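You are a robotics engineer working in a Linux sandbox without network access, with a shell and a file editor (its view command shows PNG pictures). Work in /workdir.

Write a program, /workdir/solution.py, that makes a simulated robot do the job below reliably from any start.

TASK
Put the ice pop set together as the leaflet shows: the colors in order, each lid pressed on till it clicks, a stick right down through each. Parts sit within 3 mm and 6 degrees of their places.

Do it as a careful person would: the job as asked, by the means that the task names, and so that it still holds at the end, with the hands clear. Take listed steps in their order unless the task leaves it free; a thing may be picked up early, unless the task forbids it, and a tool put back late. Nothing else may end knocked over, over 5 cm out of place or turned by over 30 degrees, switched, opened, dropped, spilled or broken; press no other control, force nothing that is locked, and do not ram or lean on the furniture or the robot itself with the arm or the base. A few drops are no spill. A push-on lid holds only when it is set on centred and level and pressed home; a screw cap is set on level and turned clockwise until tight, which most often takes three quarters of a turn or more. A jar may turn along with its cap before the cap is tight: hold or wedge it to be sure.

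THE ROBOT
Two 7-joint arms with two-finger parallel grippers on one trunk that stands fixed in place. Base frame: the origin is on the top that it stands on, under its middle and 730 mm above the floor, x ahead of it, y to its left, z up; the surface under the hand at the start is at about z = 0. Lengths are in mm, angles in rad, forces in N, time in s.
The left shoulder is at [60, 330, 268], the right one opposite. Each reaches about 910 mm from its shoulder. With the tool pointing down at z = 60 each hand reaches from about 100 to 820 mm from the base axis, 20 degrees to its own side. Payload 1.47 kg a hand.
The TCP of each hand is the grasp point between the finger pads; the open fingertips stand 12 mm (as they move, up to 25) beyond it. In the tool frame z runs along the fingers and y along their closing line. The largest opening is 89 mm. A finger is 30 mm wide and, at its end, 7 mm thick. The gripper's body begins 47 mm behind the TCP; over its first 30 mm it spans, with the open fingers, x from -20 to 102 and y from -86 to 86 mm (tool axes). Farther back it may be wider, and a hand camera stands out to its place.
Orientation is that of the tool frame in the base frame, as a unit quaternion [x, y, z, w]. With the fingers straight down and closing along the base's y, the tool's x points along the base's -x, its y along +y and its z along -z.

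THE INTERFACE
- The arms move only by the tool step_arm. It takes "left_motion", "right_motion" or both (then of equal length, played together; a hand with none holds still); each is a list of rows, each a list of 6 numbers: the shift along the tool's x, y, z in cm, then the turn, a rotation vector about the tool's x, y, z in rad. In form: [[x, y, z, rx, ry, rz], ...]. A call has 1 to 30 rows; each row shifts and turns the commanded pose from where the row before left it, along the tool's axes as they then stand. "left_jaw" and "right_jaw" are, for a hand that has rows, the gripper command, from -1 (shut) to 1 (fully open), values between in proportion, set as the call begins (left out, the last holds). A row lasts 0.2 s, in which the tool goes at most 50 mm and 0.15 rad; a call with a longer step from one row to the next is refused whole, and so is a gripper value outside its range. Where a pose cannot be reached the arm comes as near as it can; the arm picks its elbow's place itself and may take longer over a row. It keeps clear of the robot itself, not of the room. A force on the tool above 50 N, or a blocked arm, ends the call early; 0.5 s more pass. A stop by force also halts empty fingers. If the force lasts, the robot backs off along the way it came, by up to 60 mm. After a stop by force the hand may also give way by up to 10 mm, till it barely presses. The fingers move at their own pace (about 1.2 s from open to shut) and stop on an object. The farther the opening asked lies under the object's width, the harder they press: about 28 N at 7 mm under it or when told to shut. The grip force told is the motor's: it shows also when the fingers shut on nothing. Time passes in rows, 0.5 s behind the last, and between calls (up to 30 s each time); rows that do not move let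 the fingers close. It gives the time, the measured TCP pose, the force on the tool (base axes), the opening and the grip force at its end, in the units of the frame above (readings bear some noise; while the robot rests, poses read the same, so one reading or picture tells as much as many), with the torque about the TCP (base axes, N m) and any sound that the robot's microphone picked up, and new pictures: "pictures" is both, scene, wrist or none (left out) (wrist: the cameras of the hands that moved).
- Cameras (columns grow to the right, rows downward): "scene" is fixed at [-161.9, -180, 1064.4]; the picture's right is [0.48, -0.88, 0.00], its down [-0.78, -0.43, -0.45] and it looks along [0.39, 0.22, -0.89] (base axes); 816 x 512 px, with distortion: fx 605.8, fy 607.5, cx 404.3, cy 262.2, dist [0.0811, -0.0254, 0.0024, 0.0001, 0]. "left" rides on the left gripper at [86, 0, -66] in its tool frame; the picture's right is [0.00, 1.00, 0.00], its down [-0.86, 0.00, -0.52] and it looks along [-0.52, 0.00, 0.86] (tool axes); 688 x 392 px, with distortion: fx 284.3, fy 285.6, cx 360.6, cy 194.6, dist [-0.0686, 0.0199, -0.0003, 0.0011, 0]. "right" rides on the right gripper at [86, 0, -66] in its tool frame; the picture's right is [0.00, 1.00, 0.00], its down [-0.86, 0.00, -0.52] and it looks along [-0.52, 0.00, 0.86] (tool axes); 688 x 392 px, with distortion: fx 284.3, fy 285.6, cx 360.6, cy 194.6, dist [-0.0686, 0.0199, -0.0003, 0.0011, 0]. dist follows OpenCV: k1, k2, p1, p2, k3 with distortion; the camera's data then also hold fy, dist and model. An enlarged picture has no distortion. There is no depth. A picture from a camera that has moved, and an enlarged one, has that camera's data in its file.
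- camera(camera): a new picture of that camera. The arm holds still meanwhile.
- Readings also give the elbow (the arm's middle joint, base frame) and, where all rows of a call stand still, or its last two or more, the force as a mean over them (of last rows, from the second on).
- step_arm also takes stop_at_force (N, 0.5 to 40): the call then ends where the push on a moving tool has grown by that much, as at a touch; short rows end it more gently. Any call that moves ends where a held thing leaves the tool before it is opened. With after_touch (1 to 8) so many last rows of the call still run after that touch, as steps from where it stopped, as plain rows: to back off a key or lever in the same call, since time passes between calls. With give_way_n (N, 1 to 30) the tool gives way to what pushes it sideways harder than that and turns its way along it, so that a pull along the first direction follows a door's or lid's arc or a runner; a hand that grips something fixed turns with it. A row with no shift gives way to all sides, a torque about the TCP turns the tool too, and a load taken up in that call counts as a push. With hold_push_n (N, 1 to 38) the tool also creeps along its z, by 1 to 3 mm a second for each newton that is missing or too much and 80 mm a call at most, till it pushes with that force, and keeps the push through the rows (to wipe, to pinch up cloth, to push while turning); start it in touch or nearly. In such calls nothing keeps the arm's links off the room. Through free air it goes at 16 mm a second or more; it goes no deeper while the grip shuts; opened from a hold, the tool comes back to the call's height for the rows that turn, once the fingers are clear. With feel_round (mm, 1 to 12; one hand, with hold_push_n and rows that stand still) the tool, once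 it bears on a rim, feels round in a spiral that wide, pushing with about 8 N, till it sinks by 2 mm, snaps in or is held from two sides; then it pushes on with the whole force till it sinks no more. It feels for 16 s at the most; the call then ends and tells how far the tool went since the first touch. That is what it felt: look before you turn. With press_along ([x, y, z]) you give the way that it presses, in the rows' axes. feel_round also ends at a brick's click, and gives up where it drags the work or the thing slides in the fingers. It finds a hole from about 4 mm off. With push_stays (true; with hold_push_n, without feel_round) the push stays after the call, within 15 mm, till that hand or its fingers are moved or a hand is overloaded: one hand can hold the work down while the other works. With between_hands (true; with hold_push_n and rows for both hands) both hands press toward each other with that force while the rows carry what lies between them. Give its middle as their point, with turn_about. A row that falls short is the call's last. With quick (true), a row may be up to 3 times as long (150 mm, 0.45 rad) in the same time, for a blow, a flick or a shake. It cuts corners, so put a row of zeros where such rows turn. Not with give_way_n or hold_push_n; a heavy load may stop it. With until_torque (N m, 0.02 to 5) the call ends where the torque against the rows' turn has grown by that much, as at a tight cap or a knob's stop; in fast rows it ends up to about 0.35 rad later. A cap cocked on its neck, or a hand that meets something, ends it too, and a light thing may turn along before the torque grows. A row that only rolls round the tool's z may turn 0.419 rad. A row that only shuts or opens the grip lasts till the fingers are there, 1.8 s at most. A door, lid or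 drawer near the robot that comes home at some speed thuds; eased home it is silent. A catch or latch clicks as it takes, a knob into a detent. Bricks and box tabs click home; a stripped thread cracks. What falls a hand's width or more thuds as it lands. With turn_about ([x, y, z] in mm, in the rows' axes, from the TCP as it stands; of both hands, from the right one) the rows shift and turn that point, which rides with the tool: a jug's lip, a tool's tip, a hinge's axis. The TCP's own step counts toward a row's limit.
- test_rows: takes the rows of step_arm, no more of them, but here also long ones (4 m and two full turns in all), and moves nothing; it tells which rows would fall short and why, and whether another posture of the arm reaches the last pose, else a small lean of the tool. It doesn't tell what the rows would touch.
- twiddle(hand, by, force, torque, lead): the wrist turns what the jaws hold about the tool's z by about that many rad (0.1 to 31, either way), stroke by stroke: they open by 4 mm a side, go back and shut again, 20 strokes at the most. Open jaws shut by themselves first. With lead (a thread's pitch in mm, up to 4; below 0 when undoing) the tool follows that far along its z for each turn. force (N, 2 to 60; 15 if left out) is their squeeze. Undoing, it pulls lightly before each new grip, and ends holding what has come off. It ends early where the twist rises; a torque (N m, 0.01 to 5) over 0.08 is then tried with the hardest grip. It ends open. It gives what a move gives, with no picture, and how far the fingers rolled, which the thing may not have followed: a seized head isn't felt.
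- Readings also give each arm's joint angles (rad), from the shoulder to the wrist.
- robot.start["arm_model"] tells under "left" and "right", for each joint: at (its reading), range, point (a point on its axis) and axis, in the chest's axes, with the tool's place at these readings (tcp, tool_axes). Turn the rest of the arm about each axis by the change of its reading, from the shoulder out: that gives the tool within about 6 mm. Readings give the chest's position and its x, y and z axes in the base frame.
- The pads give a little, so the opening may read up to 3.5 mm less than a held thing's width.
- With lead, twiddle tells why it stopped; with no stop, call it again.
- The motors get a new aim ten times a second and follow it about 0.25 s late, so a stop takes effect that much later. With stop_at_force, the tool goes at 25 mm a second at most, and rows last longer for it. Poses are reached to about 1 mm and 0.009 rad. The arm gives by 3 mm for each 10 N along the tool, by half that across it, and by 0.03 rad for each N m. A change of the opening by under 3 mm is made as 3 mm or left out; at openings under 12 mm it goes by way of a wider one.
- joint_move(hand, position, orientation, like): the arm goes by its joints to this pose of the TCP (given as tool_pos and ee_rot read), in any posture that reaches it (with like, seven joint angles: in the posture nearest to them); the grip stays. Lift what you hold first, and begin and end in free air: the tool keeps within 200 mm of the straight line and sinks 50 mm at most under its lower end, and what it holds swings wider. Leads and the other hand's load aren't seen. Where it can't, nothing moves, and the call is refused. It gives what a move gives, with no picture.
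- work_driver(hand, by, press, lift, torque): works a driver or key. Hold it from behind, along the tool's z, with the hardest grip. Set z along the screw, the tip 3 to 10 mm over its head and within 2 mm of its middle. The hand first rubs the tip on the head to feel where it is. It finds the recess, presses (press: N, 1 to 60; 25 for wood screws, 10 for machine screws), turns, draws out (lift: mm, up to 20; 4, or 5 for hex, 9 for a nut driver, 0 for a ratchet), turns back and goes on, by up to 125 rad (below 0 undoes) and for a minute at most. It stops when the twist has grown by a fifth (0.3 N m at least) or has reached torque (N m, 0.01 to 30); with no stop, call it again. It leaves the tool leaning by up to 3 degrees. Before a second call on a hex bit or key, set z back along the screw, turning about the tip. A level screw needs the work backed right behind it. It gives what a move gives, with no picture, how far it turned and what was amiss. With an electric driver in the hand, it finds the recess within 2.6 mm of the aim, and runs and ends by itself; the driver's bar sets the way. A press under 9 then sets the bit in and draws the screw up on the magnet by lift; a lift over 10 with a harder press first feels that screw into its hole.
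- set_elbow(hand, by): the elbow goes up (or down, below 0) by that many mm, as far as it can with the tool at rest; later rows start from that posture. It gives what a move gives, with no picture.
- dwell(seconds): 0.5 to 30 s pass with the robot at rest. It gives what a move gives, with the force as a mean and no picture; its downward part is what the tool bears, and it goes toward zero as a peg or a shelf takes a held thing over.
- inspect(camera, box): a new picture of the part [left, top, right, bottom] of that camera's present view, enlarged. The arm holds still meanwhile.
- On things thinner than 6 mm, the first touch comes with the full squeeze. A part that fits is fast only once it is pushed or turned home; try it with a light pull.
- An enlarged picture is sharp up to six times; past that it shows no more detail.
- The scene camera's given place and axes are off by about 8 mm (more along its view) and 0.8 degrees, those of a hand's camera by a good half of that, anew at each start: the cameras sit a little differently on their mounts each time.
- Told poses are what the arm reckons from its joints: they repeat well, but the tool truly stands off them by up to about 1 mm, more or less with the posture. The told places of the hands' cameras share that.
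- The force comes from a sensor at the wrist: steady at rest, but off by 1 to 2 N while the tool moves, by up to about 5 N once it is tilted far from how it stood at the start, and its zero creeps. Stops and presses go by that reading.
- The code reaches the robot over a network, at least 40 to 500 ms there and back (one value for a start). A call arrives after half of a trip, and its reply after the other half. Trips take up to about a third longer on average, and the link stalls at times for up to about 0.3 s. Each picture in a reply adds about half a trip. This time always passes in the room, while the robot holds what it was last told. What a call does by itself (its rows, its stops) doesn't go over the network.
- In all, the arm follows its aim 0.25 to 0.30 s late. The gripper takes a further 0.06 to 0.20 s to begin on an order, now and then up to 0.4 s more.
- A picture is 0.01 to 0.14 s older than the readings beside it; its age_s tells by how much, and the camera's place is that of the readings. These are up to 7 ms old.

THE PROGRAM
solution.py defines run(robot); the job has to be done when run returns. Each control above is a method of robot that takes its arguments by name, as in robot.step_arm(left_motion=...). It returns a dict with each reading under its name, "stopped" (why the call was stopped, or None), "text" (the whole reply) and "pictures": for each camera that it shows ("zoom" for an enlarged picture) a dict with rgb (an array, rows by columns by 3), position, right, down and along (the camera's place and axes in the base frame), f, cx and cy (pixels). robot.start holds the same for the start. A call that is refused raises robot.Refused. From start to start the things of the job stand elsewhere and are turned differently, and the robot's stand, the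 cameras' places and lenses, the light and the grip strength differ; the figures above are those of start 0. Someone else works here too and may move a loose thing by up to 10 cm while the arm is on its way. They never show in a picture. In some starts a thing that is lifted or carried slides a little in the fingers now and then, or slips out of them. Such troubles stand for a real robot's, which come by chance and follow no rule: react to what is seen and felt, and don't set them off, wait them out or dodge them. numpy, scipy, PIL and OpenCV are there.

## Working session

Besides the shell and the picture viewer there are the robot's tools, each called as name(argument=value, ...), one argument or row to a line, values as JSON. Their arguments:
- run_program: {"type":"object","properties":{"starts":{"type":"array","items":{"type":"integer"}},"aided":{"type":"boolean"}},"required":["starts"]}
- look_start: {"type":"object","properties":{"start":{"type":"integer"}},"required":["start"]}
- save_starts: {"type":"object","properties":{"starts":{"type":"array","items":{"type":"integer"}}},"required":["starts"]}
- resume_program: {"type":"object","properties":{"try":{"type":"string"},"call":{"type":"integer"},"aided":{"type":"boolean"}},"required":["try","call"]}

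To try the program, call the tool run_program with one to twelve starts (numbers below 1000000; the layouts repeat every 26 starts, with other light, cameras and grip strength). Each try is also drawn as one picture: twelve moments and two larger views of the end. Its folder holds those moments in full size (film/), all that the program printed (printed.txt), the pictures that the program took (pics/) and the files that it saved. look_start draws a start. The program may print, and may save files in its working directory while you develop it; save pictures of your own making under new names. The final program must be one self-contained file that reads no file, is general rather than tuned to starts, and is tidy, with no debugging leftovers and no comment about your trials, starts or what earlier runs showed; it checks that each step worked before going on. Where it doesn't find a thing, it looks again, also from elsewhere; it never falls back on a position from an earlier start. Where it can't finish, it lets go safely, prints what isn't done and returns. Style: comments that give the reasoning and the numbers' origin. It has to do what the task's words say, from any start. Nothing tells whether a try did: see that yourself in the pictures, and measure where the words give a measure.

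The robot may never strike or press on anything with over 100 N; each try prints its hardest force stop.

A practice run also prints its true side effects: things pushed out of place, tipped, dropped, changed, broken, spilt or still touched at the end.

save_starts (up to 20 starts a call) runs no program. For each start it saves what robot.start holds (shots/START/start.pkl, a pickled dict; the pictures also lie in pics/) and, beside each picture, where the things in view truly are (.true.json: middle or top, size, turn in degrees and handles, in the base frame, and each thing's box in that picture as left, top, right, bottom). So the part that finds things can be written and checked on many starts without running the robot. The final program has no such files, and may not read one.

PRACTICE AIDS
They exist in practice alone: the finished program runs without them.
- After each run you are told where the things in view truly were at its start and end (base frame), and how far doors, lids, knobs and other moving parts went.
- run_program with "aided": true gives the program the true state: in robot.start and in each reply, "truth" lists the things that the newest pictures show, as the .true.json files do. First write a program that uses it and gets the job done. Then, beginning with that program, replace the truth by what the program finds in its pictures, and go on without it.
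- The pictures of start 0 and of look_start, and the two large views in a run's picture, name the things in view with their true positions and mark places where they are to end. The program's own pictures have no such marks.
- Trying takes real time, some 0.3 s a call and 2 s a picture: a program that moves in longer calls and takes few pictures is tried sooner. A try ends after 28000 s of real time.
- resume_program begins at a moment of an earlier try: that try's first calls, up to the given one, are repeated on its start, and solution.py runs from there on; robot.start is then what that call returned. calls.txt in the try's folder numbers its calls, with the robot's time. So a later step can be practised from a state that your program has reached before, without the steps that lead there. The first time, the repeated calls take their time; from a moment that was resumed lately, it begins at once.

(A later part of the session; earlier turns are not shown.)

```bash
cd /workdir && cat src/d_finding.py src/e_arms.py
```

```text
# ---------------------------------------------------------------------------------------------
# Finding: patches of a part's paint suggest places, and its silhouette in all views decides
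# ---------------------------------------------------------------------------------------------

def nudged(pose, forward, sideways, turn):
    """The pose slid over the table along its own heading, and turned on the spot."""
    base = frame((*pose[:2, 3], 0), yaw_of(pose))
    return base @ frame((forward, sideways, 0), turn) @ inverse(base) @ pose


class Search:
    """Looks for one thing in wide views. What the known things cover tells nothing either way."""

    def __init__(self, views, thing, known):
        self.thing = thing
        self.views = []
        for view in views:
            free = view.clear.copy()
            for other in known + view.robot:
                if view.window(other):
                    free &= ~cv2.dilate(view.silhouette(other), np.ones((5, 5))).astype(bool)
            self.views.append((view, free, view.likeness(thing.paint) * free))

    def overlap(self, pose, views=None):
        """The share that silhouette and paint have in common; less where little of it shows."""
        common = joint = 0.0
        for view, free, paint in views or self.views:
            window = view.window(self.thing.at(pose), grow=0.2)
            if window:
                part = np.s_[window[1]:window[3], window[0]:window[2]]
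                drawn = view.draw(self.thing.shape, pose, window) * free[part]
                whole = cv2.contourArea(cv2.convexHull(
                    view.project(carry(pose, self.thing.shape.corners)).astype(np.float32))) + 1
                common += (drawn * paint[part]).sum() / whole
                joint += np.maximum(drawn, paint[part]).sum() / whole
        return common / (joint + 0.3)

    def guesses(self, rest, allowed):
        """One pose for each patch of paint of about the right size."""
        shape = self.thing.shape
        middle = carry(rest, shape.middle)
        for entry in self.views:
            view, _, paint = entry
            patches = cv2.morphologyEx((paint > 0.5).astype(np.uint8), cv2.MORPH_CLOSE, np.ones((5, 5)))
            _, _, stats, centres = cv2.connectedComponentsWithStats(patches)
            for area, centre in zip(stats[1:, cv2.CC_STAT_AREA], centres[1:]):
                at = view.onto(centre, middle[2])[0]
                if allowed(at) and 0.08 < area / (shape.radius * view.scale_at(at)) ** 2 < 6:
                    turns = np.arange(0, (shape.period or 180 * (lean_of(rest) > 45)) or 1, 15)
                    poses = [frame(at, turn) @ shifted(rest, -middle) for turn in turns]
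                    yield max(poses, key=lambda pose: self.overlap(pose, [entry]))

    def polish(self, pose):
        radius = self.thing.shape.radius
        score = self.overlap(pose)
        turns = self.thing.shape.period or lean_of(pose) > 45
        step = max(radius / 3, 12.0)
        while step > 1:
            moves = [(sign * step, 0, 0) for sign in (-1, 1)] + [(0, sign * step, 0) for sign in (-1, 1)]
            if turns:
                moves += [(0, 0, sign * np.degrees(step / radius)) for sign in (-1, 1)]
            better, moved = max(((self.overlap(trial), trial) for trial in
                                 (nudged(pose, *move) for move in moves)), key=lambda pair: pair[0])
            if better > score + 1e-3:
                score, pose = better, moved
            else:
                step /= 2
        return score, pose

    def best(self, rest, allowed, tries=4):
        """(overlap, pose) of the likeliest places of the thing lying as in rest, best first."""
        ranked = sorted(((self.overlap(pose), pose) for pose in self.guesses(rest, allowed)),
                        key=lambda pair: -pair[0])
        found = []
        for score, pose in ranked:
            if len(found) < tries and score > 0.1 and all(
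                    distance(pose, other) > 20 or angle_between(pose, other) > 30 for _, other in found):
                found.append(self.polish(pose))
        return sorted((pair for pair in found if allowed(pair[1][:3, 3])), key=lambda pair: -pair[0])


# ---------------------------------------------------------------------------------------------
# The arms: kinematics, clearance and ways through the room
# ---------------------------------------------------------------------------------------------

JOINT_MARGIN = 0.06     # rad kept from each joint's ends, so that small corrections still fit
ROOM_MARGIN = 14.0      # what the arm's links keep from everything, over what the fingers keep
TRAVEL_MARGIN = 28.0    # on long moves, which the robot does not follow exactly

# The stand between the arms: the camera mast's bracket, its foot and its leaning pole.
MAST = [Thing("robot", Shape([box((-130, 74), (-29, 29), (55, 97)), lathe((50, 0), (50, 60))]),
              pose=np.eye(4)),
        capsule((5, 0, 95), (-190, 0, 700), 28)]
COLUMN = Shape([lathe((64, 0), (64, 14)), lathe((50, 14), (50, 200)), lathe((85, 200), (85, 325))])


def hand_balls(gap):
    """(x, y, z, radius) of balls that fill the hand, in the tool frame. All but the fingers
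    are made larger than they are by part of the room's margin."""
    tip, half = fingertip_reach(gap), gap / 2
    balls = []
    for side in (-1, 1):
        balls += [(x, side * (half + 3.5), tip - back, 3.5)
                  for x in (-11.5, -4, 4, 11.5) for back in (3.5, 11, 19, 28)]
        balls += [(x, side * (half + 6), tip - back, 7) for x in (-6, 6) for back in (22, 34)]
        balls += [(0, side * (half + 6), tip - 48, 16), (0, side * (half + 16), tip - 64, 20),
                  (0, side * max(half + 16, 45), -66, 26), (0, side * 34, -88, 36)]
    balls += [(0, 0, -70, 26), (-18, 0, -108, 44), (0, 0, -150, 50), (0, 0, -195, 52),
              (86, 0, -67, 24), (72, 0, -98, 22), (50, 0, -128, 24)]
    return np.array(balls, float)


def load_balls(shape, grip):
    """Balls that fill a held part, in the tool frame."""
    balls = []
    for piece in shape.pieces:
        half = piece.size[:3] + piece.size[3] * np.array([1, 1, 0])
        radius = max(half.min(), 8.0) if piece.size[3] == 0 else piece.size[3]
        spans = np.maximum(half - radius, 0)
        axes = [np.linspace(-span, span, 1 + int(np.ceil(2 * span / max(1.5 * radius, 15))))
                for span in spans]
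        balls += [(*carry(grip, piece.middle + offset), radius) for offset in itertools.product(*axes)]
    return np.array(balls)


class Kinematics:
    """One arm's joints, for many postures at once."""

    # The links' radii round the lines between the joints; their housings stand out to one side.
    UPPER_ARM, ELBOW, FOREARM, WRIST = 80.0, 95.0, 65.0, 62.0

    def __init__(self, start, hand):
        model = start["arm_model"][hand]
        chest = frame(start["chest position"])
        chest[:3, :3] = np.array(start["chest axes"]).T
        self.zero = np.array(model["at"])
        self.low, self.high = np.array(model["range"]).T + [[JOINT_MARGIN], [-JOINT_MARGIN]]
        self.points = carry(chest, model["point"])
        self.axes = unit(np.array(model["axis"]) @ chest[:3, :3].T)
        tool = frame(model["tcp"])
        tool[:3, :3] = Rotation.from_matrix(np.array(model["tool_axes"]).T).as_matrix()
        self.tool = chest @ tool
        self.shoulder = self.points[0]
        self.column = Thing("robot", COLUMN, pose=frame((*self.shoulder[:2], self.shoulder[2] - 268)))

    def forward(self, joints):
        """The tool's poses, and the joints' points and axes, for rows of joint angles."""
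        joints = np.atleast_2d(joints)
        turn, shift = np.tile(np.eye(3), (len(joints), 1, 1)), np.zeros((len(joints), 3))
        points, axes = [], []
        for point, axis, angle in zip(self.points, self.axes, (joints - self.zero).T):
            points.append(turn @ point + shift)
            axes.append(turn @ axis)
            cross = np.cross(np.eye(3), axis)
            turn = turn @ (np.eye(3) + np.sin(angle)[:, None, None] * cross
                           + (1 - np.cos(angle))[:, None, None] * (cross @ cross))
            shift = points[-1] - turn @ point
        poses = np.tile(np.eye(4), (len(joints), 1, 1))
        poses[:, :3, :3], poses[:, :3, 3] = turn, shift
        return poses @ self.tool, np.stack(points, 1), np.stack(axes, 1)

    def solve(self, targets):
        """Joint angles for tool poses, elbow up and in the arm's own upright plane, and whether
        each is reached within the joints' ranges."""
        targets = np.array(targets).reshape(-1, 4, 4)
        wrists = targets[:, :3, 3] - 247 * targets[:, :3, 2] - self.shoulder
        joints = np.tile([0, 0.1, 0, 1.8, 0, 1.2, 0], (len(targets), 1))
        joints[:, 0] = np.arctan2(wrists[:, 1], wrists[:, 0]) * np.sign(self.axes[0, 2])
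        poses, _, axes = self.forward(joints)
        roll = poses[:, :3, :3].transpose(0, 2, 1) @ targets[:, :3, :3]
        joints[:, 6] = (np.arctan2(roll[:, 1, 0] - roll[:, 0, 1], roll[:, 0, 0] + roll[:, 1, 1])
                        * np.sign((axes[:, 6] * poses[:, :3, 2]).sum(1)))
        free = [0, 1, 3, 4, 5, 6]
        busy = np.arange(len(targets))
        for _ in range(25):
            poses, points, axes = self.forward(joints[busy])
            error = np.c_[(targets[busy, :3, 3] - poses[:, :3, 3]) / 300,
                          np.cross(poses[:, :3, :3], targets[busy, :3, :3], axis=1).sum(2) / 2]
            slope = np.concatenate([np.cross(axes, poses[:, None, :3, 3] - points) / 300, axes], 2)[:, free]
            step = np.linalg.solve(slope @ slope.transpose(0, 2, 1) + 1e-3 * np.eye(6),
                                   slope @ error[..., None])[..., 0]
            joints[np.ix_(busy, free)] += step / np.maximum(abs(step).max(1, keepdims=True) / 0.4, 1)
            busy = busy[abs(error).max(1) > 5e-4]
            if not len(busy):
                break
        joints[:, [0, 6]] = wrapped(joints[:, [0, 6]], 2 * np.pi)
        reached = ((joints > self.low) & (joints < self.high)).all(1) & (joints[:, 3] > 0.55)   # not stretched out
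        reached[busy] = False
        return joints, reached

    def skeleton(self, joints):
        """Tool poses, and the line from the shoulder over the elbow to the flange."""
        poses, points, axes = self.forward(joints)
        away = unit(((points[:, 4] - points[:, 3]) * axes[:, 4]).sum(1, keepdims=True) * axes[:, 4])
        return poses, np.stack([points[:, 1], points[:, 2], points[:, 3], points[:, 4] - 250 * away,
                                points[:, 4], poses[:, :3, 3] - 235 * poses[:, :3, 2]], 1)

    def links(self, joints):
        """The arm as things; the last three are its wrist and hand."""
        (pose,), (line,) = self.skeleton(joints)
        return [self.column, capsule(line[0], line[1], self.UPPER_ARM),
                capsule(line[2], line[3], self.ELBOW - 15), capsule(line[3], line[4], self.FOREARM),
                capsule(line[4], line[5], self.WRIST), capsule(line[5], carry(pose, (0, 0, -60)), 75),
                capsule(*carry(pose, [(86, 0, -67), (0, 0, 0)]), 35)]


class Room:
    """What one arm has to keep clear of, with the hand open by gap and these balls as its load.
    The hand also keeps above the level floor."""

    def __init__(self, kinematics, things, walls, gap, load=(), floor=0.0):
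        self.kinematics, self.walls, self.floor = kinematics, walls, floor
        self.solids, self.column = Solids(things), Solids([kinematics.column])
        self.balls = np.vstack([hand_balls(gap), np.reshape(load, (-1, 4))])

    def clearance(self, joints, grasping=False):
        """The least distance in each posture. Grasping fingers may come close to the table."""
        kin = self.kinematics
        poses, line = kin.skeleton(joints)
        hand = self.balls[:, :3] @ poses[:, :3, :3].transpose(0, 2, 1) + poses[:, None, :3, 3]
        links = [(0, 1, 0.4, kin.UPPER_ARM), (0, 1, 0.7, kin.UPPER_ARM), (0, 1, 1, kin.UPPER_ARM),
                 (2, 3, 0, kin.ELBOW), (2, 3, 1, kin.FOREARM), (3, 4, 0.33, kin.FOREARM),
                 (3, 4, 0.67, kin.FOREARM), (4, 5, 0, kin.WRIST), (4, 5, 1, kin.WRIST)]
        arm = np.stack([line[:, a] + share * (line[:, b] - line[:, a]) for a, b, share, _ in links], 1)
        centres = np.concatenate([arm, hand], 1)
        radii = np.r_[[link[3] + ROOM_MARGIN for link in links], self.balls[:, 3]]
        gaps = np.empty(centres.shape[:2])
        for group in (radii > 30, radii <= 30):
            gaps[:, group] = self.solids.distance(centres[:, group], radii[group].max() + 40)
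        gaps -= radii
        for normal, place in self.walls:
            gaps = np.minimum(gaps, place - ROOM_MARGIN - centres @ normal - radii)
        height = centres[..., 2] - radii
        height[:, len(links):] -= self.floor
        gaps = np.minimum(gaps, np.where(grasping & (radii < 10) & (height > 0.5), np.inf, height))
        upper = line[:, 1:2] - line[:, :1]
        share = np.clip(((hand - line[:, :1]) * upper).sum(2) / (upper ** 2).sum(2), 0, 1)
        own = np.minimum(np.linalg.norm(hand - line[:, :1] - share[..., None] * upper, axis=2) - 60,
                         self.column.distance(hand, 100)) - self.balls[:, 3]
        return np.minimum(np.minimum(gaps.min(1), own.min(1)), 40.0)

    def way(self, start, goal, margin, attempt):
        """Postures to pass on the way from start to goal, each reached from the last by turning
        the joints evenly; None if there is no such way. It is the shortest way through a net
        of postures above and around the two, whose links are tested as they are needed."""
        kin = self.kinematics
        ends = self.clearance([start, goal])
        targets = []
        for pose in kin.forward([start, goal])[0]:
            outward = unit((pose[:3, 3] - kin.shoulder) * (1, 1, 0))
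            targets += [shifted(pose, rise * UP + out * outward)
                        for rise in (0, 60, 130, 220) for out in (0, -70, 70) if rise or out]
        near, reached = kin.solve(targets)
        nodes = [start, goal, *near[reached]]
        high = kin.solve([tool_down(kin.shoulder + (radius, 0, z - kin.shoulder[2]), 180)
                          for radius, z in ((290, 330), (400, 300), (330, 440))])[0]
        for share, roll, posture in itertools.product((0, 0.25, 0.5, 0.75, 1), (0, 0.5, 1), high):
            nodes.append(np.r_[start[0] + start[2] + share * (goal[0] - start[0] - start[2]),
                               posture[1:6], start[6] + roll * (goal[6] - start[6])])
        nodes = np.array(nodes)
        lengths = np.linalg.norm((nodes[:, None] - nodes) * (1, 1, 0.7, 0.8, 0.4, 0.4, 0.25), axis=2) + 0.25
        if attempt:
            lengths *= 1 + np.random.default_rng(attempt).random(lengths.shape)
            lengths[0, 1] = np.inf
        tight = 2 + np.flatnonzero(self.clearance(nodes[2:]) < min(margin, ends.min()))
        lengths[tight] = lengths[:, tight] = np.inf
        tested = set()
        for _ in range(150):
            costs, before = dijkstra(np.where(np.isfinite(lengths), lengths, 0), indices=0,
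                                     return_predecessors=True)
            if not np.isfinite(costs[1]):
                return None
            chain = [1]
            while chain[0]:
                chain.insert(0, before[chain[0]])
            for a, b in zip(chain, chain[1:]):
                if (a, b) not in tested:
                    share = np.linspace(0, 1, 6 + int(abs(nodes[b] - nodes[a]).max() / 0.06))
                    postures = nodes[a] + share[:, None] * (nodes[b] - nodes[a])
                    # Near its two ends the way may be as tight as they are.
                    places = kin.forward(np.vstack([start, goal, postures]))[0][:, :3, 3]
                    away = np.linalg.norm(places[2:, None] - places[:2], axis=2)
                    need = np.minimum((ends - 3 + 0.1 * away).min(1), margin)
                    if (self.clearance(postures) < need).any():
                        lengths[a, b] = np.inf
                        break
                    tested.add((a, b))
            else:
                return list(nodes[chain[1:]])
        return None
```

```bash
cd /workdir && cat src/f_robot.py src/g_survey.py src/z_dev.py
```

```text
# ---------------------------------------------------------------------------------------------
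# The robot in its room: moving and taking pictures
# ---------------------------------------------------------------------------------------------

WIDEST = 88.8           # the opening at a jaw command of 1
LOOKING_GAP = 10.0      # nearly shut fingers hide the least of the picture


class Arm:
    """One arm, as the latest readings tell it."""

    def __init__(self, hand, start, readings):
        self.hand, self.readings = hand, readings
        self.kinematics = Kinematics(start, hand)
        self.mount = np.eye(4)      # the camera's true pose in its told one
        self.view = None            # its latest wide picture
        self.load = None
        self.parked = False

    @property
    def pose(self):
        pose = frame(self.readings[self.hand + "_tool_pos"])
        pose[:3, :3] = Rotation.from_quat(self.readings[self.hand + "_ee_rot"]).as_matrix()
        return pose

    @property
    def joints(self):
        return np.array(self.readings[self.hand + "_joint angles"], float)

    @property
    def gap(self):
        return self.readings[self.hand + "_finger_gap"]

    @property
    def force(self):
        return np.array(self.readings[self.hand + "_contact_force"], float)


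def rows_through(poses, stride):
    """step_arm's rows along straight lines through the poses, at most stride mm a row."""
    rows = []
    for here, there in zip(poses, poses[1:]):
        change = inverse(here) @ there
        turn = Rotation.from_matrix(change[:3, :3]).as_rotvec()
        count = int(np.ceil(max(distance(here, there) / stride, np.linalg.norm(turn) / 0.1, 1e-6)))
        for k in range(count):
            shift = Rotation.from_rotvec(turn * k / count).inv().apply(change[:3, 3]) / count
            rows.append([*(shift / 10).tolist(), *(turn / count).tolist()])
    return rows


class Workplace:
    """The robot, and what it knows of the things around it."""

    def __init__(self, robot):
        self.robot = robot
        self.readings = dict(robot.start)
        self.arms = [Arm(hand, robot.start, self.readings) for hand in HANDS]
        self.things = []
        self.sides = []             # of the table
        self.floor = 0.0            # the hands keep above this level
        self.at_rest = True

    def call(self, control, **arguments):
        self.readings.update(getattr(self.robot, control)(**arguments))
        self.at_rest = control == "dwell"
        for arm in self.arms:
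            if arm.load:
                arm.load.pose = arm.pose @ arm.load.grip

    @property
    def walls(self):
        """A wall rises from the table's far edge, and the robot may stand at an angle to it. So
        each edge that faces within 70 degrees of straight ahead is taken for a wall."""
        return [(normal, place) for normal, place, _ in self.sides if normal[0] > 0.34]

    def other(self, arm):
        return self.arms[arm is self.arms[0]]

    def known(self, *but):
        return [thing for thing in self.things if thing.pose is not None and thing not in but]

    def links(self, arm):
        """What this arm's camera may see of the robot."""
        other = self.other(arm)
        return MAST + arm.kinematics.links(arm.joints)[:-3] + other.kinematics.links(other.joints)

    def room(self, arm, gap, but=(), load=()):
        """The room for a plan; the other arm will make way, all but its column."""
        fixed = MAST + [self.other(arm).kinematics.column]
        return Room(arm.kinematics, self.known(arm.load, *but) + fixed, self.walls, gap, load, self.floor)

    def reach(self, arm, poses):
        """Joint angles for the poses, and which are reached. A hand swings about 450 mm wide of
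        its shoulder, so it cannot get past a wall that is closer than that."""
        kin = arm.kinematics
        joints, reached = kin.solve(poses)
        for normal, place in self.walls:
            if place - kin.shoulder @ normal < 450:
                facing = np.arctan2(normal[1], normal[0]) * np.sign(kin.axes[0, 2])
                reached &= (joints[:, 0] > facing) == (arm.joints[0] + arm.joints[2] > facing)
        return joints, reached

    # Moving ------------------------------------------------------------------------------------

    def glide(self, arm, *poses, stride=35.0, gap=None, pause=0, **options):
        """Short straight moves. They count from the measured pose, so they also take up what the
        arm lags behind its aim."""
        rows = rows_through([arm.pose, *poses], stride) + [[0.0] * 6] * pause
        if gap is not None:
            options[arm.hand + "_jaw"] = float(np.clip(2 * gap / WIDEST - 1, -1, 1))
        arm.parked = False
        for first in range(0, len(rows), 30):
            self.call("step_arm", **{arm.hand + "_motion": rows[first:first + 30]}, **options)
            if self.readings["stopped"]:
                break
        self.at_rest = pause > 1
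        return not self.readings["stopped"]

    def set_jaws(self, arm, gap):
        parked = arm.parked
        self.glide(arm, gap=gap, pause=1)
        arm.parked = parked

    def travel(self, arm, pose):
        """A long move, by the joints, round everything that is known."""
        kin, other = arm.kinematics, self.other(arm)
        (goal,), (reached,) = kin.solve(pose)
        load = load_balls(arm.load.shape, arm.load.grip) if arm.load else ()
        obstacles = self.known(arm.load) + MAST + other.kinematics.links(other.joints)
        room = Room(kin, obstacles, self.walls, arm.gap, load, self.floor)
        arm.parked = False
        margin = TRAVEL_MARGIN
        for attempt in range(5 * reached):
            way = room.way(arm.joints, goal, margin, attempt) or room.way(arm.joints, goal, margin / 2, attempt)
            if not way:
                break
            try:
                for joints in way:
                    # joint_move keeps near the straight line, so wide swings go in pieces.
                    count = 1 + int(abs(joints - arm.joints)[:6].max() / 1.1)
                    for like in np.linspace(arm.joints, joints, count + 1)[1:]:
                        self.turn_joints(arm, pose if np.allclose(like, goal) else kin.forward(like)[0][0], like)
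                return
            except self.robot.Refused:
                continue
        raise Trouble(f"the {arm.hand} arm finds no way to {np.round(pose[:3, 3])}")

    def turn_joints(self, arm, pose, like):
        self.call("joint_move", hand=arm.hand, position=pose[:3, 3].tolist(), like=like.tolist(),
                  orientation=Rotation.from_matrix(pose[:3, :3]).as_quat().tolist())
        if self.readings["stopped"]:
            raise Trouble(f"the {arm.hand} arm was stopped: {self.readings['stopped']}")

    def park(self, arm, postures=None):
        """Swings the arm away from the work, and clear of these postures of the other arm."""
        kin, other = arm.kinematics, self.other(arm)
        postures = [other.joints] if postures is None else postures

        def spare(things):
            return Room(other.kinematics, things, [], WIDEST / 2).clearance(postures, True).min()

        if arm.parked and spare(kin.links(arm.joints)) > spare([kin.column]) - 5:
            return
        side = np.sign(kin.shoulder[1])
        poses, joints = self.stations(arm, [
            tool_down(carry(frame(kin.shoulder * (1, 1, 0), side * bearing), (radius, 0, z)), side * bearing + 180)
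            for bearing in range(-140, 161, 20)
            for radius, z in ((220, 540), (300, 400), (370, 400), (440, 400), (320, 560))])
        if len(poses):
            places = poses[:, :3, 3]
            # Far from the work and the other arm, but not stretched out over the table's edge.
            costs = (-np.minimum(np.linalg.norm(places[:, :2] - (300, -150 * side), axis=1), 750) / 30
                     + np.linalg.norm(places[:, :2] - kin.shoulder[:2], axis=1) / 50
                     + abs(joints - arm.joints)[:, :4].sum(1)
                     - [spare(kin.links(each)) for each in joints])
            for k in costs.argsort()[:3]:
                try:
                    self.travel(arm, poses[k])
                except Trouble:
                    continue
                arm.parked = True
                return
        raise Trouble(f"there is no place to park the {arm.hand} arm")

    def go(self, arm, pose, postures=None):
        """Travels there once the other arm has made way for that, or for these postures."""
        self.park(self.other(arm), arm.kinematics.solve(pose)[0] if postures is None else postures)
        self.travel(arm, pose)

    # Looking -----------------------------------------------------------------------------------

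    def settle(self):
        """A picture is older than its camera's told place, so the arm has to be still."""
        if not self.at_rest:
            self.call("dwell", seconds=0.5)

    def look(self, arm):
        self.settle()
        picture = self.robot.camera(camera=arm.hand)["pictures"][arm.hand]
        arm.view = View(picture, arm.mount, arm.gap, robot=self.links(arm), arm=arm)
        return arm.view

    def zoom(self, arm, points, margin):
        """An enlarged picture of these points and margin mm around them; None if out of view."""
        self.settle()
        wide = arm.view.from_tool(arm.pose)
        wide.remount(arm.mount)
        pixels = wide.project(points)
        border = margin * wide.scale_at(points.mean(0)) + 5
        size = np.array([wide.width, wide.height])
        low, high = np.clip([pixels.min(0) - border, pixels.max(0) + border], 0, size - 1)
        if (high - low < 12).any():
            return None
        # The enlarged picture has the wide one's shape; more than six times shows nothing new.
        half = size * np.clip(((high - low) / size).max(), 1 / 6, 1) / 2
        middle = np.clip((low + high) / 2, half, size - half)
        window = [int(v) for v in (*np.ceil(middle - half), *np.floor(middle + half))]
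        picture = self.robot.inspect(camera=arm.hand, box=window)["pictures"]["zoom"]
        return View(picture, arm.mount, arm.gap, arm.view.gray, self.links(arm))

    def stations(self, arm, poses):
        """Those of the poses that the empty hand can go to with room to spare, and their joints."""
        joints, reached = self.reach(arm, poses)
        if reached.any():
            reached[reached] = self.room(arm, arm.gap).clearance(joints[reached]) > TRAVEL_MARGIN
        return np.array(poses)[reached], joints[reached]


# ---------------------------------------------------------------------------------------------
# Finding the set
# ---------------------------------------------------------------------------------------------

UPRIGHT = np.eye(4)
HEADROOM = 330.0        # a hand this high clears the leaflet, the tallest thing on the table


class Survey(Workplace):
    """Knows the parts of the set and finds them on the table."""

    def __init__(self, robot):
        super().__init__(robot)
        self.board = Thing("leaflet", BOARD, "white")
        self.tray = Thing("tray", TRAY, "teal")
        self.block = Thing("stick block", BLOCK, "brown")
        self.plate = Thing("rack plate", PLATE, "white")
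        self.stands = [Thing("stand", STAND, "white") for _ in range(2)]
        self.molds = [Thing(colour + " mold", MOLD, colour) for colour in COLOURS]
        self.lids = [Thing(colour + " lid", LID, colour) for colour in COLOURS]
        self.sticks = [Thing("stick", STICK, "wood") for _ in COLOURS]
        # Large things come first: once found, they no longer confuse the search for the others.
        self.things = [self.board, self.tray, self.block, *self.sticks, self.plate, *self.molds,
                       *self.lids, *self.stands]
        self.cells = np.array(list(itertools.product(range(-240, 900, 60), range(-780, 781, 60), [20])), float)

    def find_everything(self):
        views = []
        for arm in self.arms:
            arm.view = View(self.robot.start["pictures"][arm.hand], arm.mount, arm.gap, robot=self.links(arm), arm=arm)
            views.append(arm.view)
        for arm in self.arms:
            self.glide(arm, shifted(arm.pose, max(HEADROOM + 30 - arm.pose[2, 3], 0) * UP), gap=LOOKING_GAP,
                       pause=5)
            views.append(self.look(arm))
        self.sides = find_table(views)
        self.floor = HEADROOM - 50      # until the leaflet is found, it might be anywhere
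        interest = np.ones(len(self.cells))
        for arm in self.arms:
            views += self.look_further(interest, [arm], 4)
            self.sides = find_table(views) or self.sides
        views = views[2:]
        self.identify(views, self.things)
        self.search(views, interest, [self.board, self.tray, self.plate])
        self.floor = STICK_LENGTH + 10
        for arm in self.arms[::-1]:
            self.calibrate(arm)
        # The same pictures show more once the cameras' true places are known.
        for view in views:
            view.remount(view.arm.mount)
        for thing in self.things:
            thing.pose = None
        self.search(views, interest, self.things)
        self.floor = 0.0

    def look_further(self, interest, arms, count=1):
        """Takes those pictures from above that show the most of the table's cells of interest,
        and lowers the interest in what they show."""
        shoulders = np.array([arm.kinematics.shoulder for arm in self.arms])
        wanted = np.linalg.norm(self.cells[:, None, :2] - shoulders[:, :2], axis=2).min(1) < 780
        wanted &= self.on_table(self.cells)
        fixed = Solids(MAST + [arm.kinematics.column for arm in self.arms]
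                       + [self.board] * (self.board.pose is not None))
        options, shows = [], []
        for arm in arms:
            foot = arm.kinematics.shoulder * (1, 1, 0)
            bearings = np.sign(foot[1]) * np.arange(-120, 91, 15)
            poses = [tool_down(carry(frame(foot, bearing), (radius, 0, HEADROOM + 45)), bearing + turn, 31)
                     for bearing in bearings for radius in (260, 400, 540) for turn in (90, 180, 270)]
            for pose, joints in zip(*self.stations(arm, poses)):
                if pose[1, 3] * np.sign(foot[1]) > -120:      # the far side is the other arm's
                    view = arm.view.from_tool(pose)
                    shown = unit(self.cells - view.eye)[:, 2] ** 4 * wanted
                    shown[shown < 0.1] = 0
                    shown[shown > 0] *= view.sees(self.cells[shown > 0], fixed, 50)
                    options.append((arm, pose, joints))
                    shows.append(shown)
        chosen = []
        while options and len(chosen) < count:
            chosen.append((np.array(shows) @ interest).argmax())
            interest *= 1 - 0.8 * shows[chosen[-1]]
            shows[chosen[-1]] = 0 * interest
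        views = []
        for arm, pose, _ in sorted((options[k] for k in chosen),
                                   key=lambda option: abs(option[2][0] - 2.5)):
            try:
                self.go(arm, pose)
            except Trouble:
                continue
            if arm.gap > LOOKING_GAP + 5:
                self.set_jaws(arm, LOOKING_GAP)
            views.append(self.look(arm))
        return views

    def search(self, views, interest, things):
        """Looks for those of the things that have no pose, in more pictures if need be."""
        for attempt in range(7):
            self.identify(views, [thing for thing in things if thing.pose is None])
            missing = [thing.name for thing in things if thing.pose is None]
            if not missing:
                return
            if attempt < 6:
                views += self.look_further(interest, [arm for arm in self.arms if not arm.load], 2)
        raise Trouble("not found: " + ", ".join(missing))

    def on_table(self, points):
        inside = np.linalg.norm(points[..., :2], axis=-1) < 1000
        for normal, place, seen in self.sides:
            inside &= points @ normal < place + (0 if seen else 300)
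        return inside

    def identify(self, views, things):
        """Gives those of the things a pose that the views show well enough."""
        for thing in things:
            if thing.shape is STICK:
                continue
            rest = frame(pitch=BOARD_LEAN) if thing is self.board else UPRIGHT
            search = Search(views, thing, self.known(thing))
            others = Solids(self.known(thing))
            for score, pose in search.best(rest, self.on_table)[:2]:
                pose, share = fit(views, thing.at(pose), others, (4, 4, 0, 0, 0, 3 * bool(thing.shape.period)),
                                  frame(pose[:3, 3], yaw_of(pose)))
                note("identify", thing.name, round(score, 2), round(float(share), 2), pose)
                if score > 0.38:
                    thing.pose = pose
                    break
            if thing is self.block and thing.pose is not None:
                for k, stick in enumerate(self.sticks):
                    stick.pose = thing.pose @ frame((STICK_PITCH * (k - 2), 0, BLOCK_HOLE_FLOOR))

    def calibrate(self, arm):
        """Finds where the camera truly sits, from pictures of one part from unlike sides. The
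        plate's long crisp edges serve best; the tray does where the plate is hard to get at."""
        for thing in (self.plate, self.tray, self.plate, self.tray):
            poses = []
            for yaw, tilt, reach in itertools.product(range(0, 360, 20), (0, 25), (200, 260, 340)):
                camera = tool_down((0, 0, 0), yaw, tilt) @ TOOL_TO_CAMERA
                # The fingers are below the picture's middle, so the part goes above it.
                poses.append(tool_down(thing.middle - carry(camera, (0, -0.2 * reach, reach)), yaw, tilt))
            poses, joints = self.stations(arm, poses)
            others = Solids(self.known(thing) + MAST + [each.kinematics.column for each in self.arms])
            points = carry(thing.pose, [(x, y, thing.shape.high[2]) for x in range(-140, 141, 35) for y in (-20, 20)])
            merit = np.array([arm.view.from_tool(pose).sees(points, others, 8).mean() for pose in poses])
            merit = (merit > 0.6) * (merit - poses[:, 2, 3] / 1000)
            turns = Rotation.from_matrix(poses[:, :3, :3]) if len(poses) else []
            chosen, unlike = [], np.ones(len(poses))
            while len(chosen) < 4 and (merit * unlike > 0.1).any():
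                chosen.append((merit * unlike).argmax())
                unlike = np.minimum(unlike, (turns * turns[int(chosen[-1])].inv()).magnitude() / np.pi)
            views = []
            for k in sorted(chosen, key=lambda k: joints[k, 6]) if len(chosen) > 2 else ():
                try:
                    self.go(arm, poses[k])
                except Trouble:
                    continue
                views.append(self.zoom(arm, carry(thing.pose, thing.shape.corners), 15))
            if len(views) > 2:
                pose, share, mount = fit(views, thing, others, (10, 10, 0.7, 0.1, 0.1, 2), mount=arm.mount)
                note("calibrate", arm.hand, thing.name, len(views), round(float(share), 2), pose, mount)
                if share > 0.6:
                    arm.mount, thing.pose = mount, pose
                    return
        raise Trouble(f"the {arm.hand} camera could not be calibrated")


# DEV
import pickle, time, builtins
LOG=open('log.txt','w')
def log(*a): builtins.print(*a,file=LOG,flush=True)
def note(*args):
    out=[]
    for a in args:
        if isinstance(a,np.ndarray) and a.shape==(4,4):
            out.append(str(np.round(np.r_[a[:3,3],Rotation.from_matrix(a[:3,:3]).as_euler('ZYX',degrees=True)],1).tolist()))
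        elif isinstance(a,(np.ndarray,tuple)): out.append(str(np.round(np.array(a,float),2).tolist()))
        elif isinstance(a,(float,np.floating)): out.append('%.2f'%a)
        else: out.append(str(a))
    log(*out)
class Spy:
    def __init__(s,robot):
        s.r=robot; s.start=robot.start; s.Refused=robot.Refused; s.n=0
    def __getattr__(s,name):
        def f(**k):
            try: r=getattr(s.r,name)(**k)
            except s.r.Refused as e:
                s.n+=1; log('   #%d REFUSED'%s.n,name,{a:np.round(b,2).tolist() if isinstance(b,list) else b for a,b in k.items() if 'motion' not in a},e); raise
            s.n+=1
            extra=[l for l in r['text'].split('\n') if l and not l.startswith(('left_','right_','chest','time_s','truth')) and 'joints allow' not in l]
            h=k.get('hand') or k.get('camera') or ('left' if 'left_motion' in k else 'right')
            if name in('step_arm','joint_move'):
                log('   #%d t=%.1f %s %s'%(s.n,r['time_s'],name[:5],h[0]),r[h+'_tool_pos'],'F',r[h+'_contact_force'],'gap',r[h+'_finger_gap'],'q',np.round(r[h+'_joint angles'],2).tolist(),{a:b for a,b in k.items() if a not in('hand','position','orientation','like') and 'motion' not in a} or '',r['stopped'] or '',extra or '')
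            elif name in('camera','inspect'): log('   #%d'%s.n,name,h,k.get('box',''))
            return r
        return f
```

```bash
cd /workdir && cat tmp/dev.py tmp/t_id.py tmp/main_survey.py; ls runs tmp
```

```text
import json,glob,pickle,time,sys,os
exec(''.join(open(f).read() for f in sorted(glob.glob('/workdir/src/[a-y]_*.py'))))
np.set_printoptions(precision=2,suppress=True,linewidth=170)
def loadpic(f):
    d=json.load(open(f[:-4]+'.json')); d['rgb']=cv2.imread(f)[:,:,::-1].copy(); return d
def overlay(view,things,others=None,rgb=None,scale=1):
    im=np.clip(view.rgb*view.gray,0,255).astype(np.uint8)[:,:,::-1].copy() if rgb is None else rgb[:,:,::-1].copy()
    im=cv2.resize(im,None,fx=scale,fy=scale,interpolation=cv2.INTER_CUBIC)
    for t in things:
        e=Edges(view,t,others or Solids([]))
        if not len(e.points): continue
        e.match(t.pose,3); m=e.misses(t.pose); p=view.project(carry(t.pose,e.points))
        for q,w,mm in zip(p,e.weight,m):
            cv2.circle(im,tuple(np.rint(((q+.5)*scale-.5)*16).astype(int)),12,(0,255,0) if w>.5 and abs(mm)<1 else ((0,255,255) if w>.5 else (255,0,255)),-1,cv2.LINE_AA,4)
    return im[::-1,::-1]
def sheet(ims,cols,out='/workdir/tmp/a.png'):
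    H=max(i.shape[0] for i in ims); W=max(i.shape[1] for i in ims)
    ims=[np.pad(i,((0,H-i.shape[0]),(0,W-i.shape[1]),(0,0))) for i in ims]
    while len(ims)%cols: ims.append(ims[0]*0)
    cv2.imwrite(out,np.vstack([np.hstack(ims[i:i+cols]) for i in range(0,len(ims),cols)]))
def p6(p): return np.r_[p[:3,3],Rotation.from_matrix(p[:3,:3]).as_euler('ZYX',degrees=True)]
def s6(p): return np.r_[p[:3,3],Rotation.from_matrix(p[:3,:3]).as_rotvec(degrees=True)]
exec(open('tmp/dev.py').read()+open('src/z_dev.py').read().replace("open('log.txt','w')","sys.stdout"))
def rebuild(run):
    S=pickle.load(open(run+'/survey.pkl','rb'))
    class R: start=S['start']
    w=Survey(R); views=[]
    for a,m in zip(w.arms,S['mounts']): a.mount=m
    fs=sorted(f for f in glob.glob(run+'/pics/*.png') if f.endswith(('left.png','right.png')) and '/000_' not in f)
    for f,(n,h,rd) in zip(fs,S['keep']):
        w.readings.update(rd); arm=w.arms[h=='right']
        views.append(View(loadpic(f),arm.mount,arm.gap,robot=w.links(arm),arm=arm))
    return w,views,S
if __name__=='__main__':
  for run in sys.argv[1:]:
    w,views,S=rebuild(run); t=time.time()
    w.sides=find_table(views); print(run,[(round(np.degrees(np.arctan2(n[1],n[0]))),round(p),bool(s)) for n,p,s in w.sides])
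    w.identify(views,w.things); print(time.time()-t)
    ims=[]
    for v in [views[k] for k in (2,3,5,6)]:
        im=overlay(v,[t for t in w.known()]).copy()[::-1,::-1].copy()
        for th in v.robot:
            cs=cv2.findContours(v.silhouette(th),cv2.RETR_EXTERNAL,cv2.CHAIN_APPROX_SIMPLE)[0]; cv2.drawContours(im,cs,-1,(255,100,0),1)
        im[v.likeness('white')>.5,2]=255
        ims.append(im[::-1,::-1])
    sheet(ims,2)
def run(robot):
    w=Survey(Spy(robot)); t=time.process_time()
    keep=[]
    look=w.look
    def look2(arm):
        v=look(arm); keep.append((w.robot.n,arm.hand,dict((k,x) for k,x in w.readings.items() if k not in('pictures',)))); return v
    w.look=look2
    try:
        w.find_everything()
        log('walls',w.walls,'cpu',time.process_time()-t)
        for th in w.things: note(th.name,th.pose)
        for arm in w.arms[::-1]: w.calibrate(arm)
        for arm in w.arms: w.park(arm)
    finally:
        pickle.dump(dict(keep=keep,start={k:v for k,v in robot.start.items() if k!='pictures'},walls=w.walls,things=[(th.name,th.pose) for th in w.things],mounts=[a.mount for a in w.arms]),open('survey.pkl','wb'))
    log('cpu',time.process_time()-t)
runs:
002_start1
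004_start0
005_start0
006_start0
007_start0
008_start0
009_start0
010_start6
011_start0
011_start6
012_start11
012_start12
012_start6

tmp:
a.png
b.png
cal0.py
cal1.py
dev.py
fing.py
l0.png
l1.png
lay.pkl
lay.py
layouts.pkl
m0.npy
m0.png
m1.png
m2.png
main_survey.py
mk.py
mock
mock.py
mont.py
pole.py
sheet.py
t_dim.py
t_dim2.py
t_fit.py
t_id.py
t_kin.py
t_w2.py
t_wall.py
tab.py
vc.py
```

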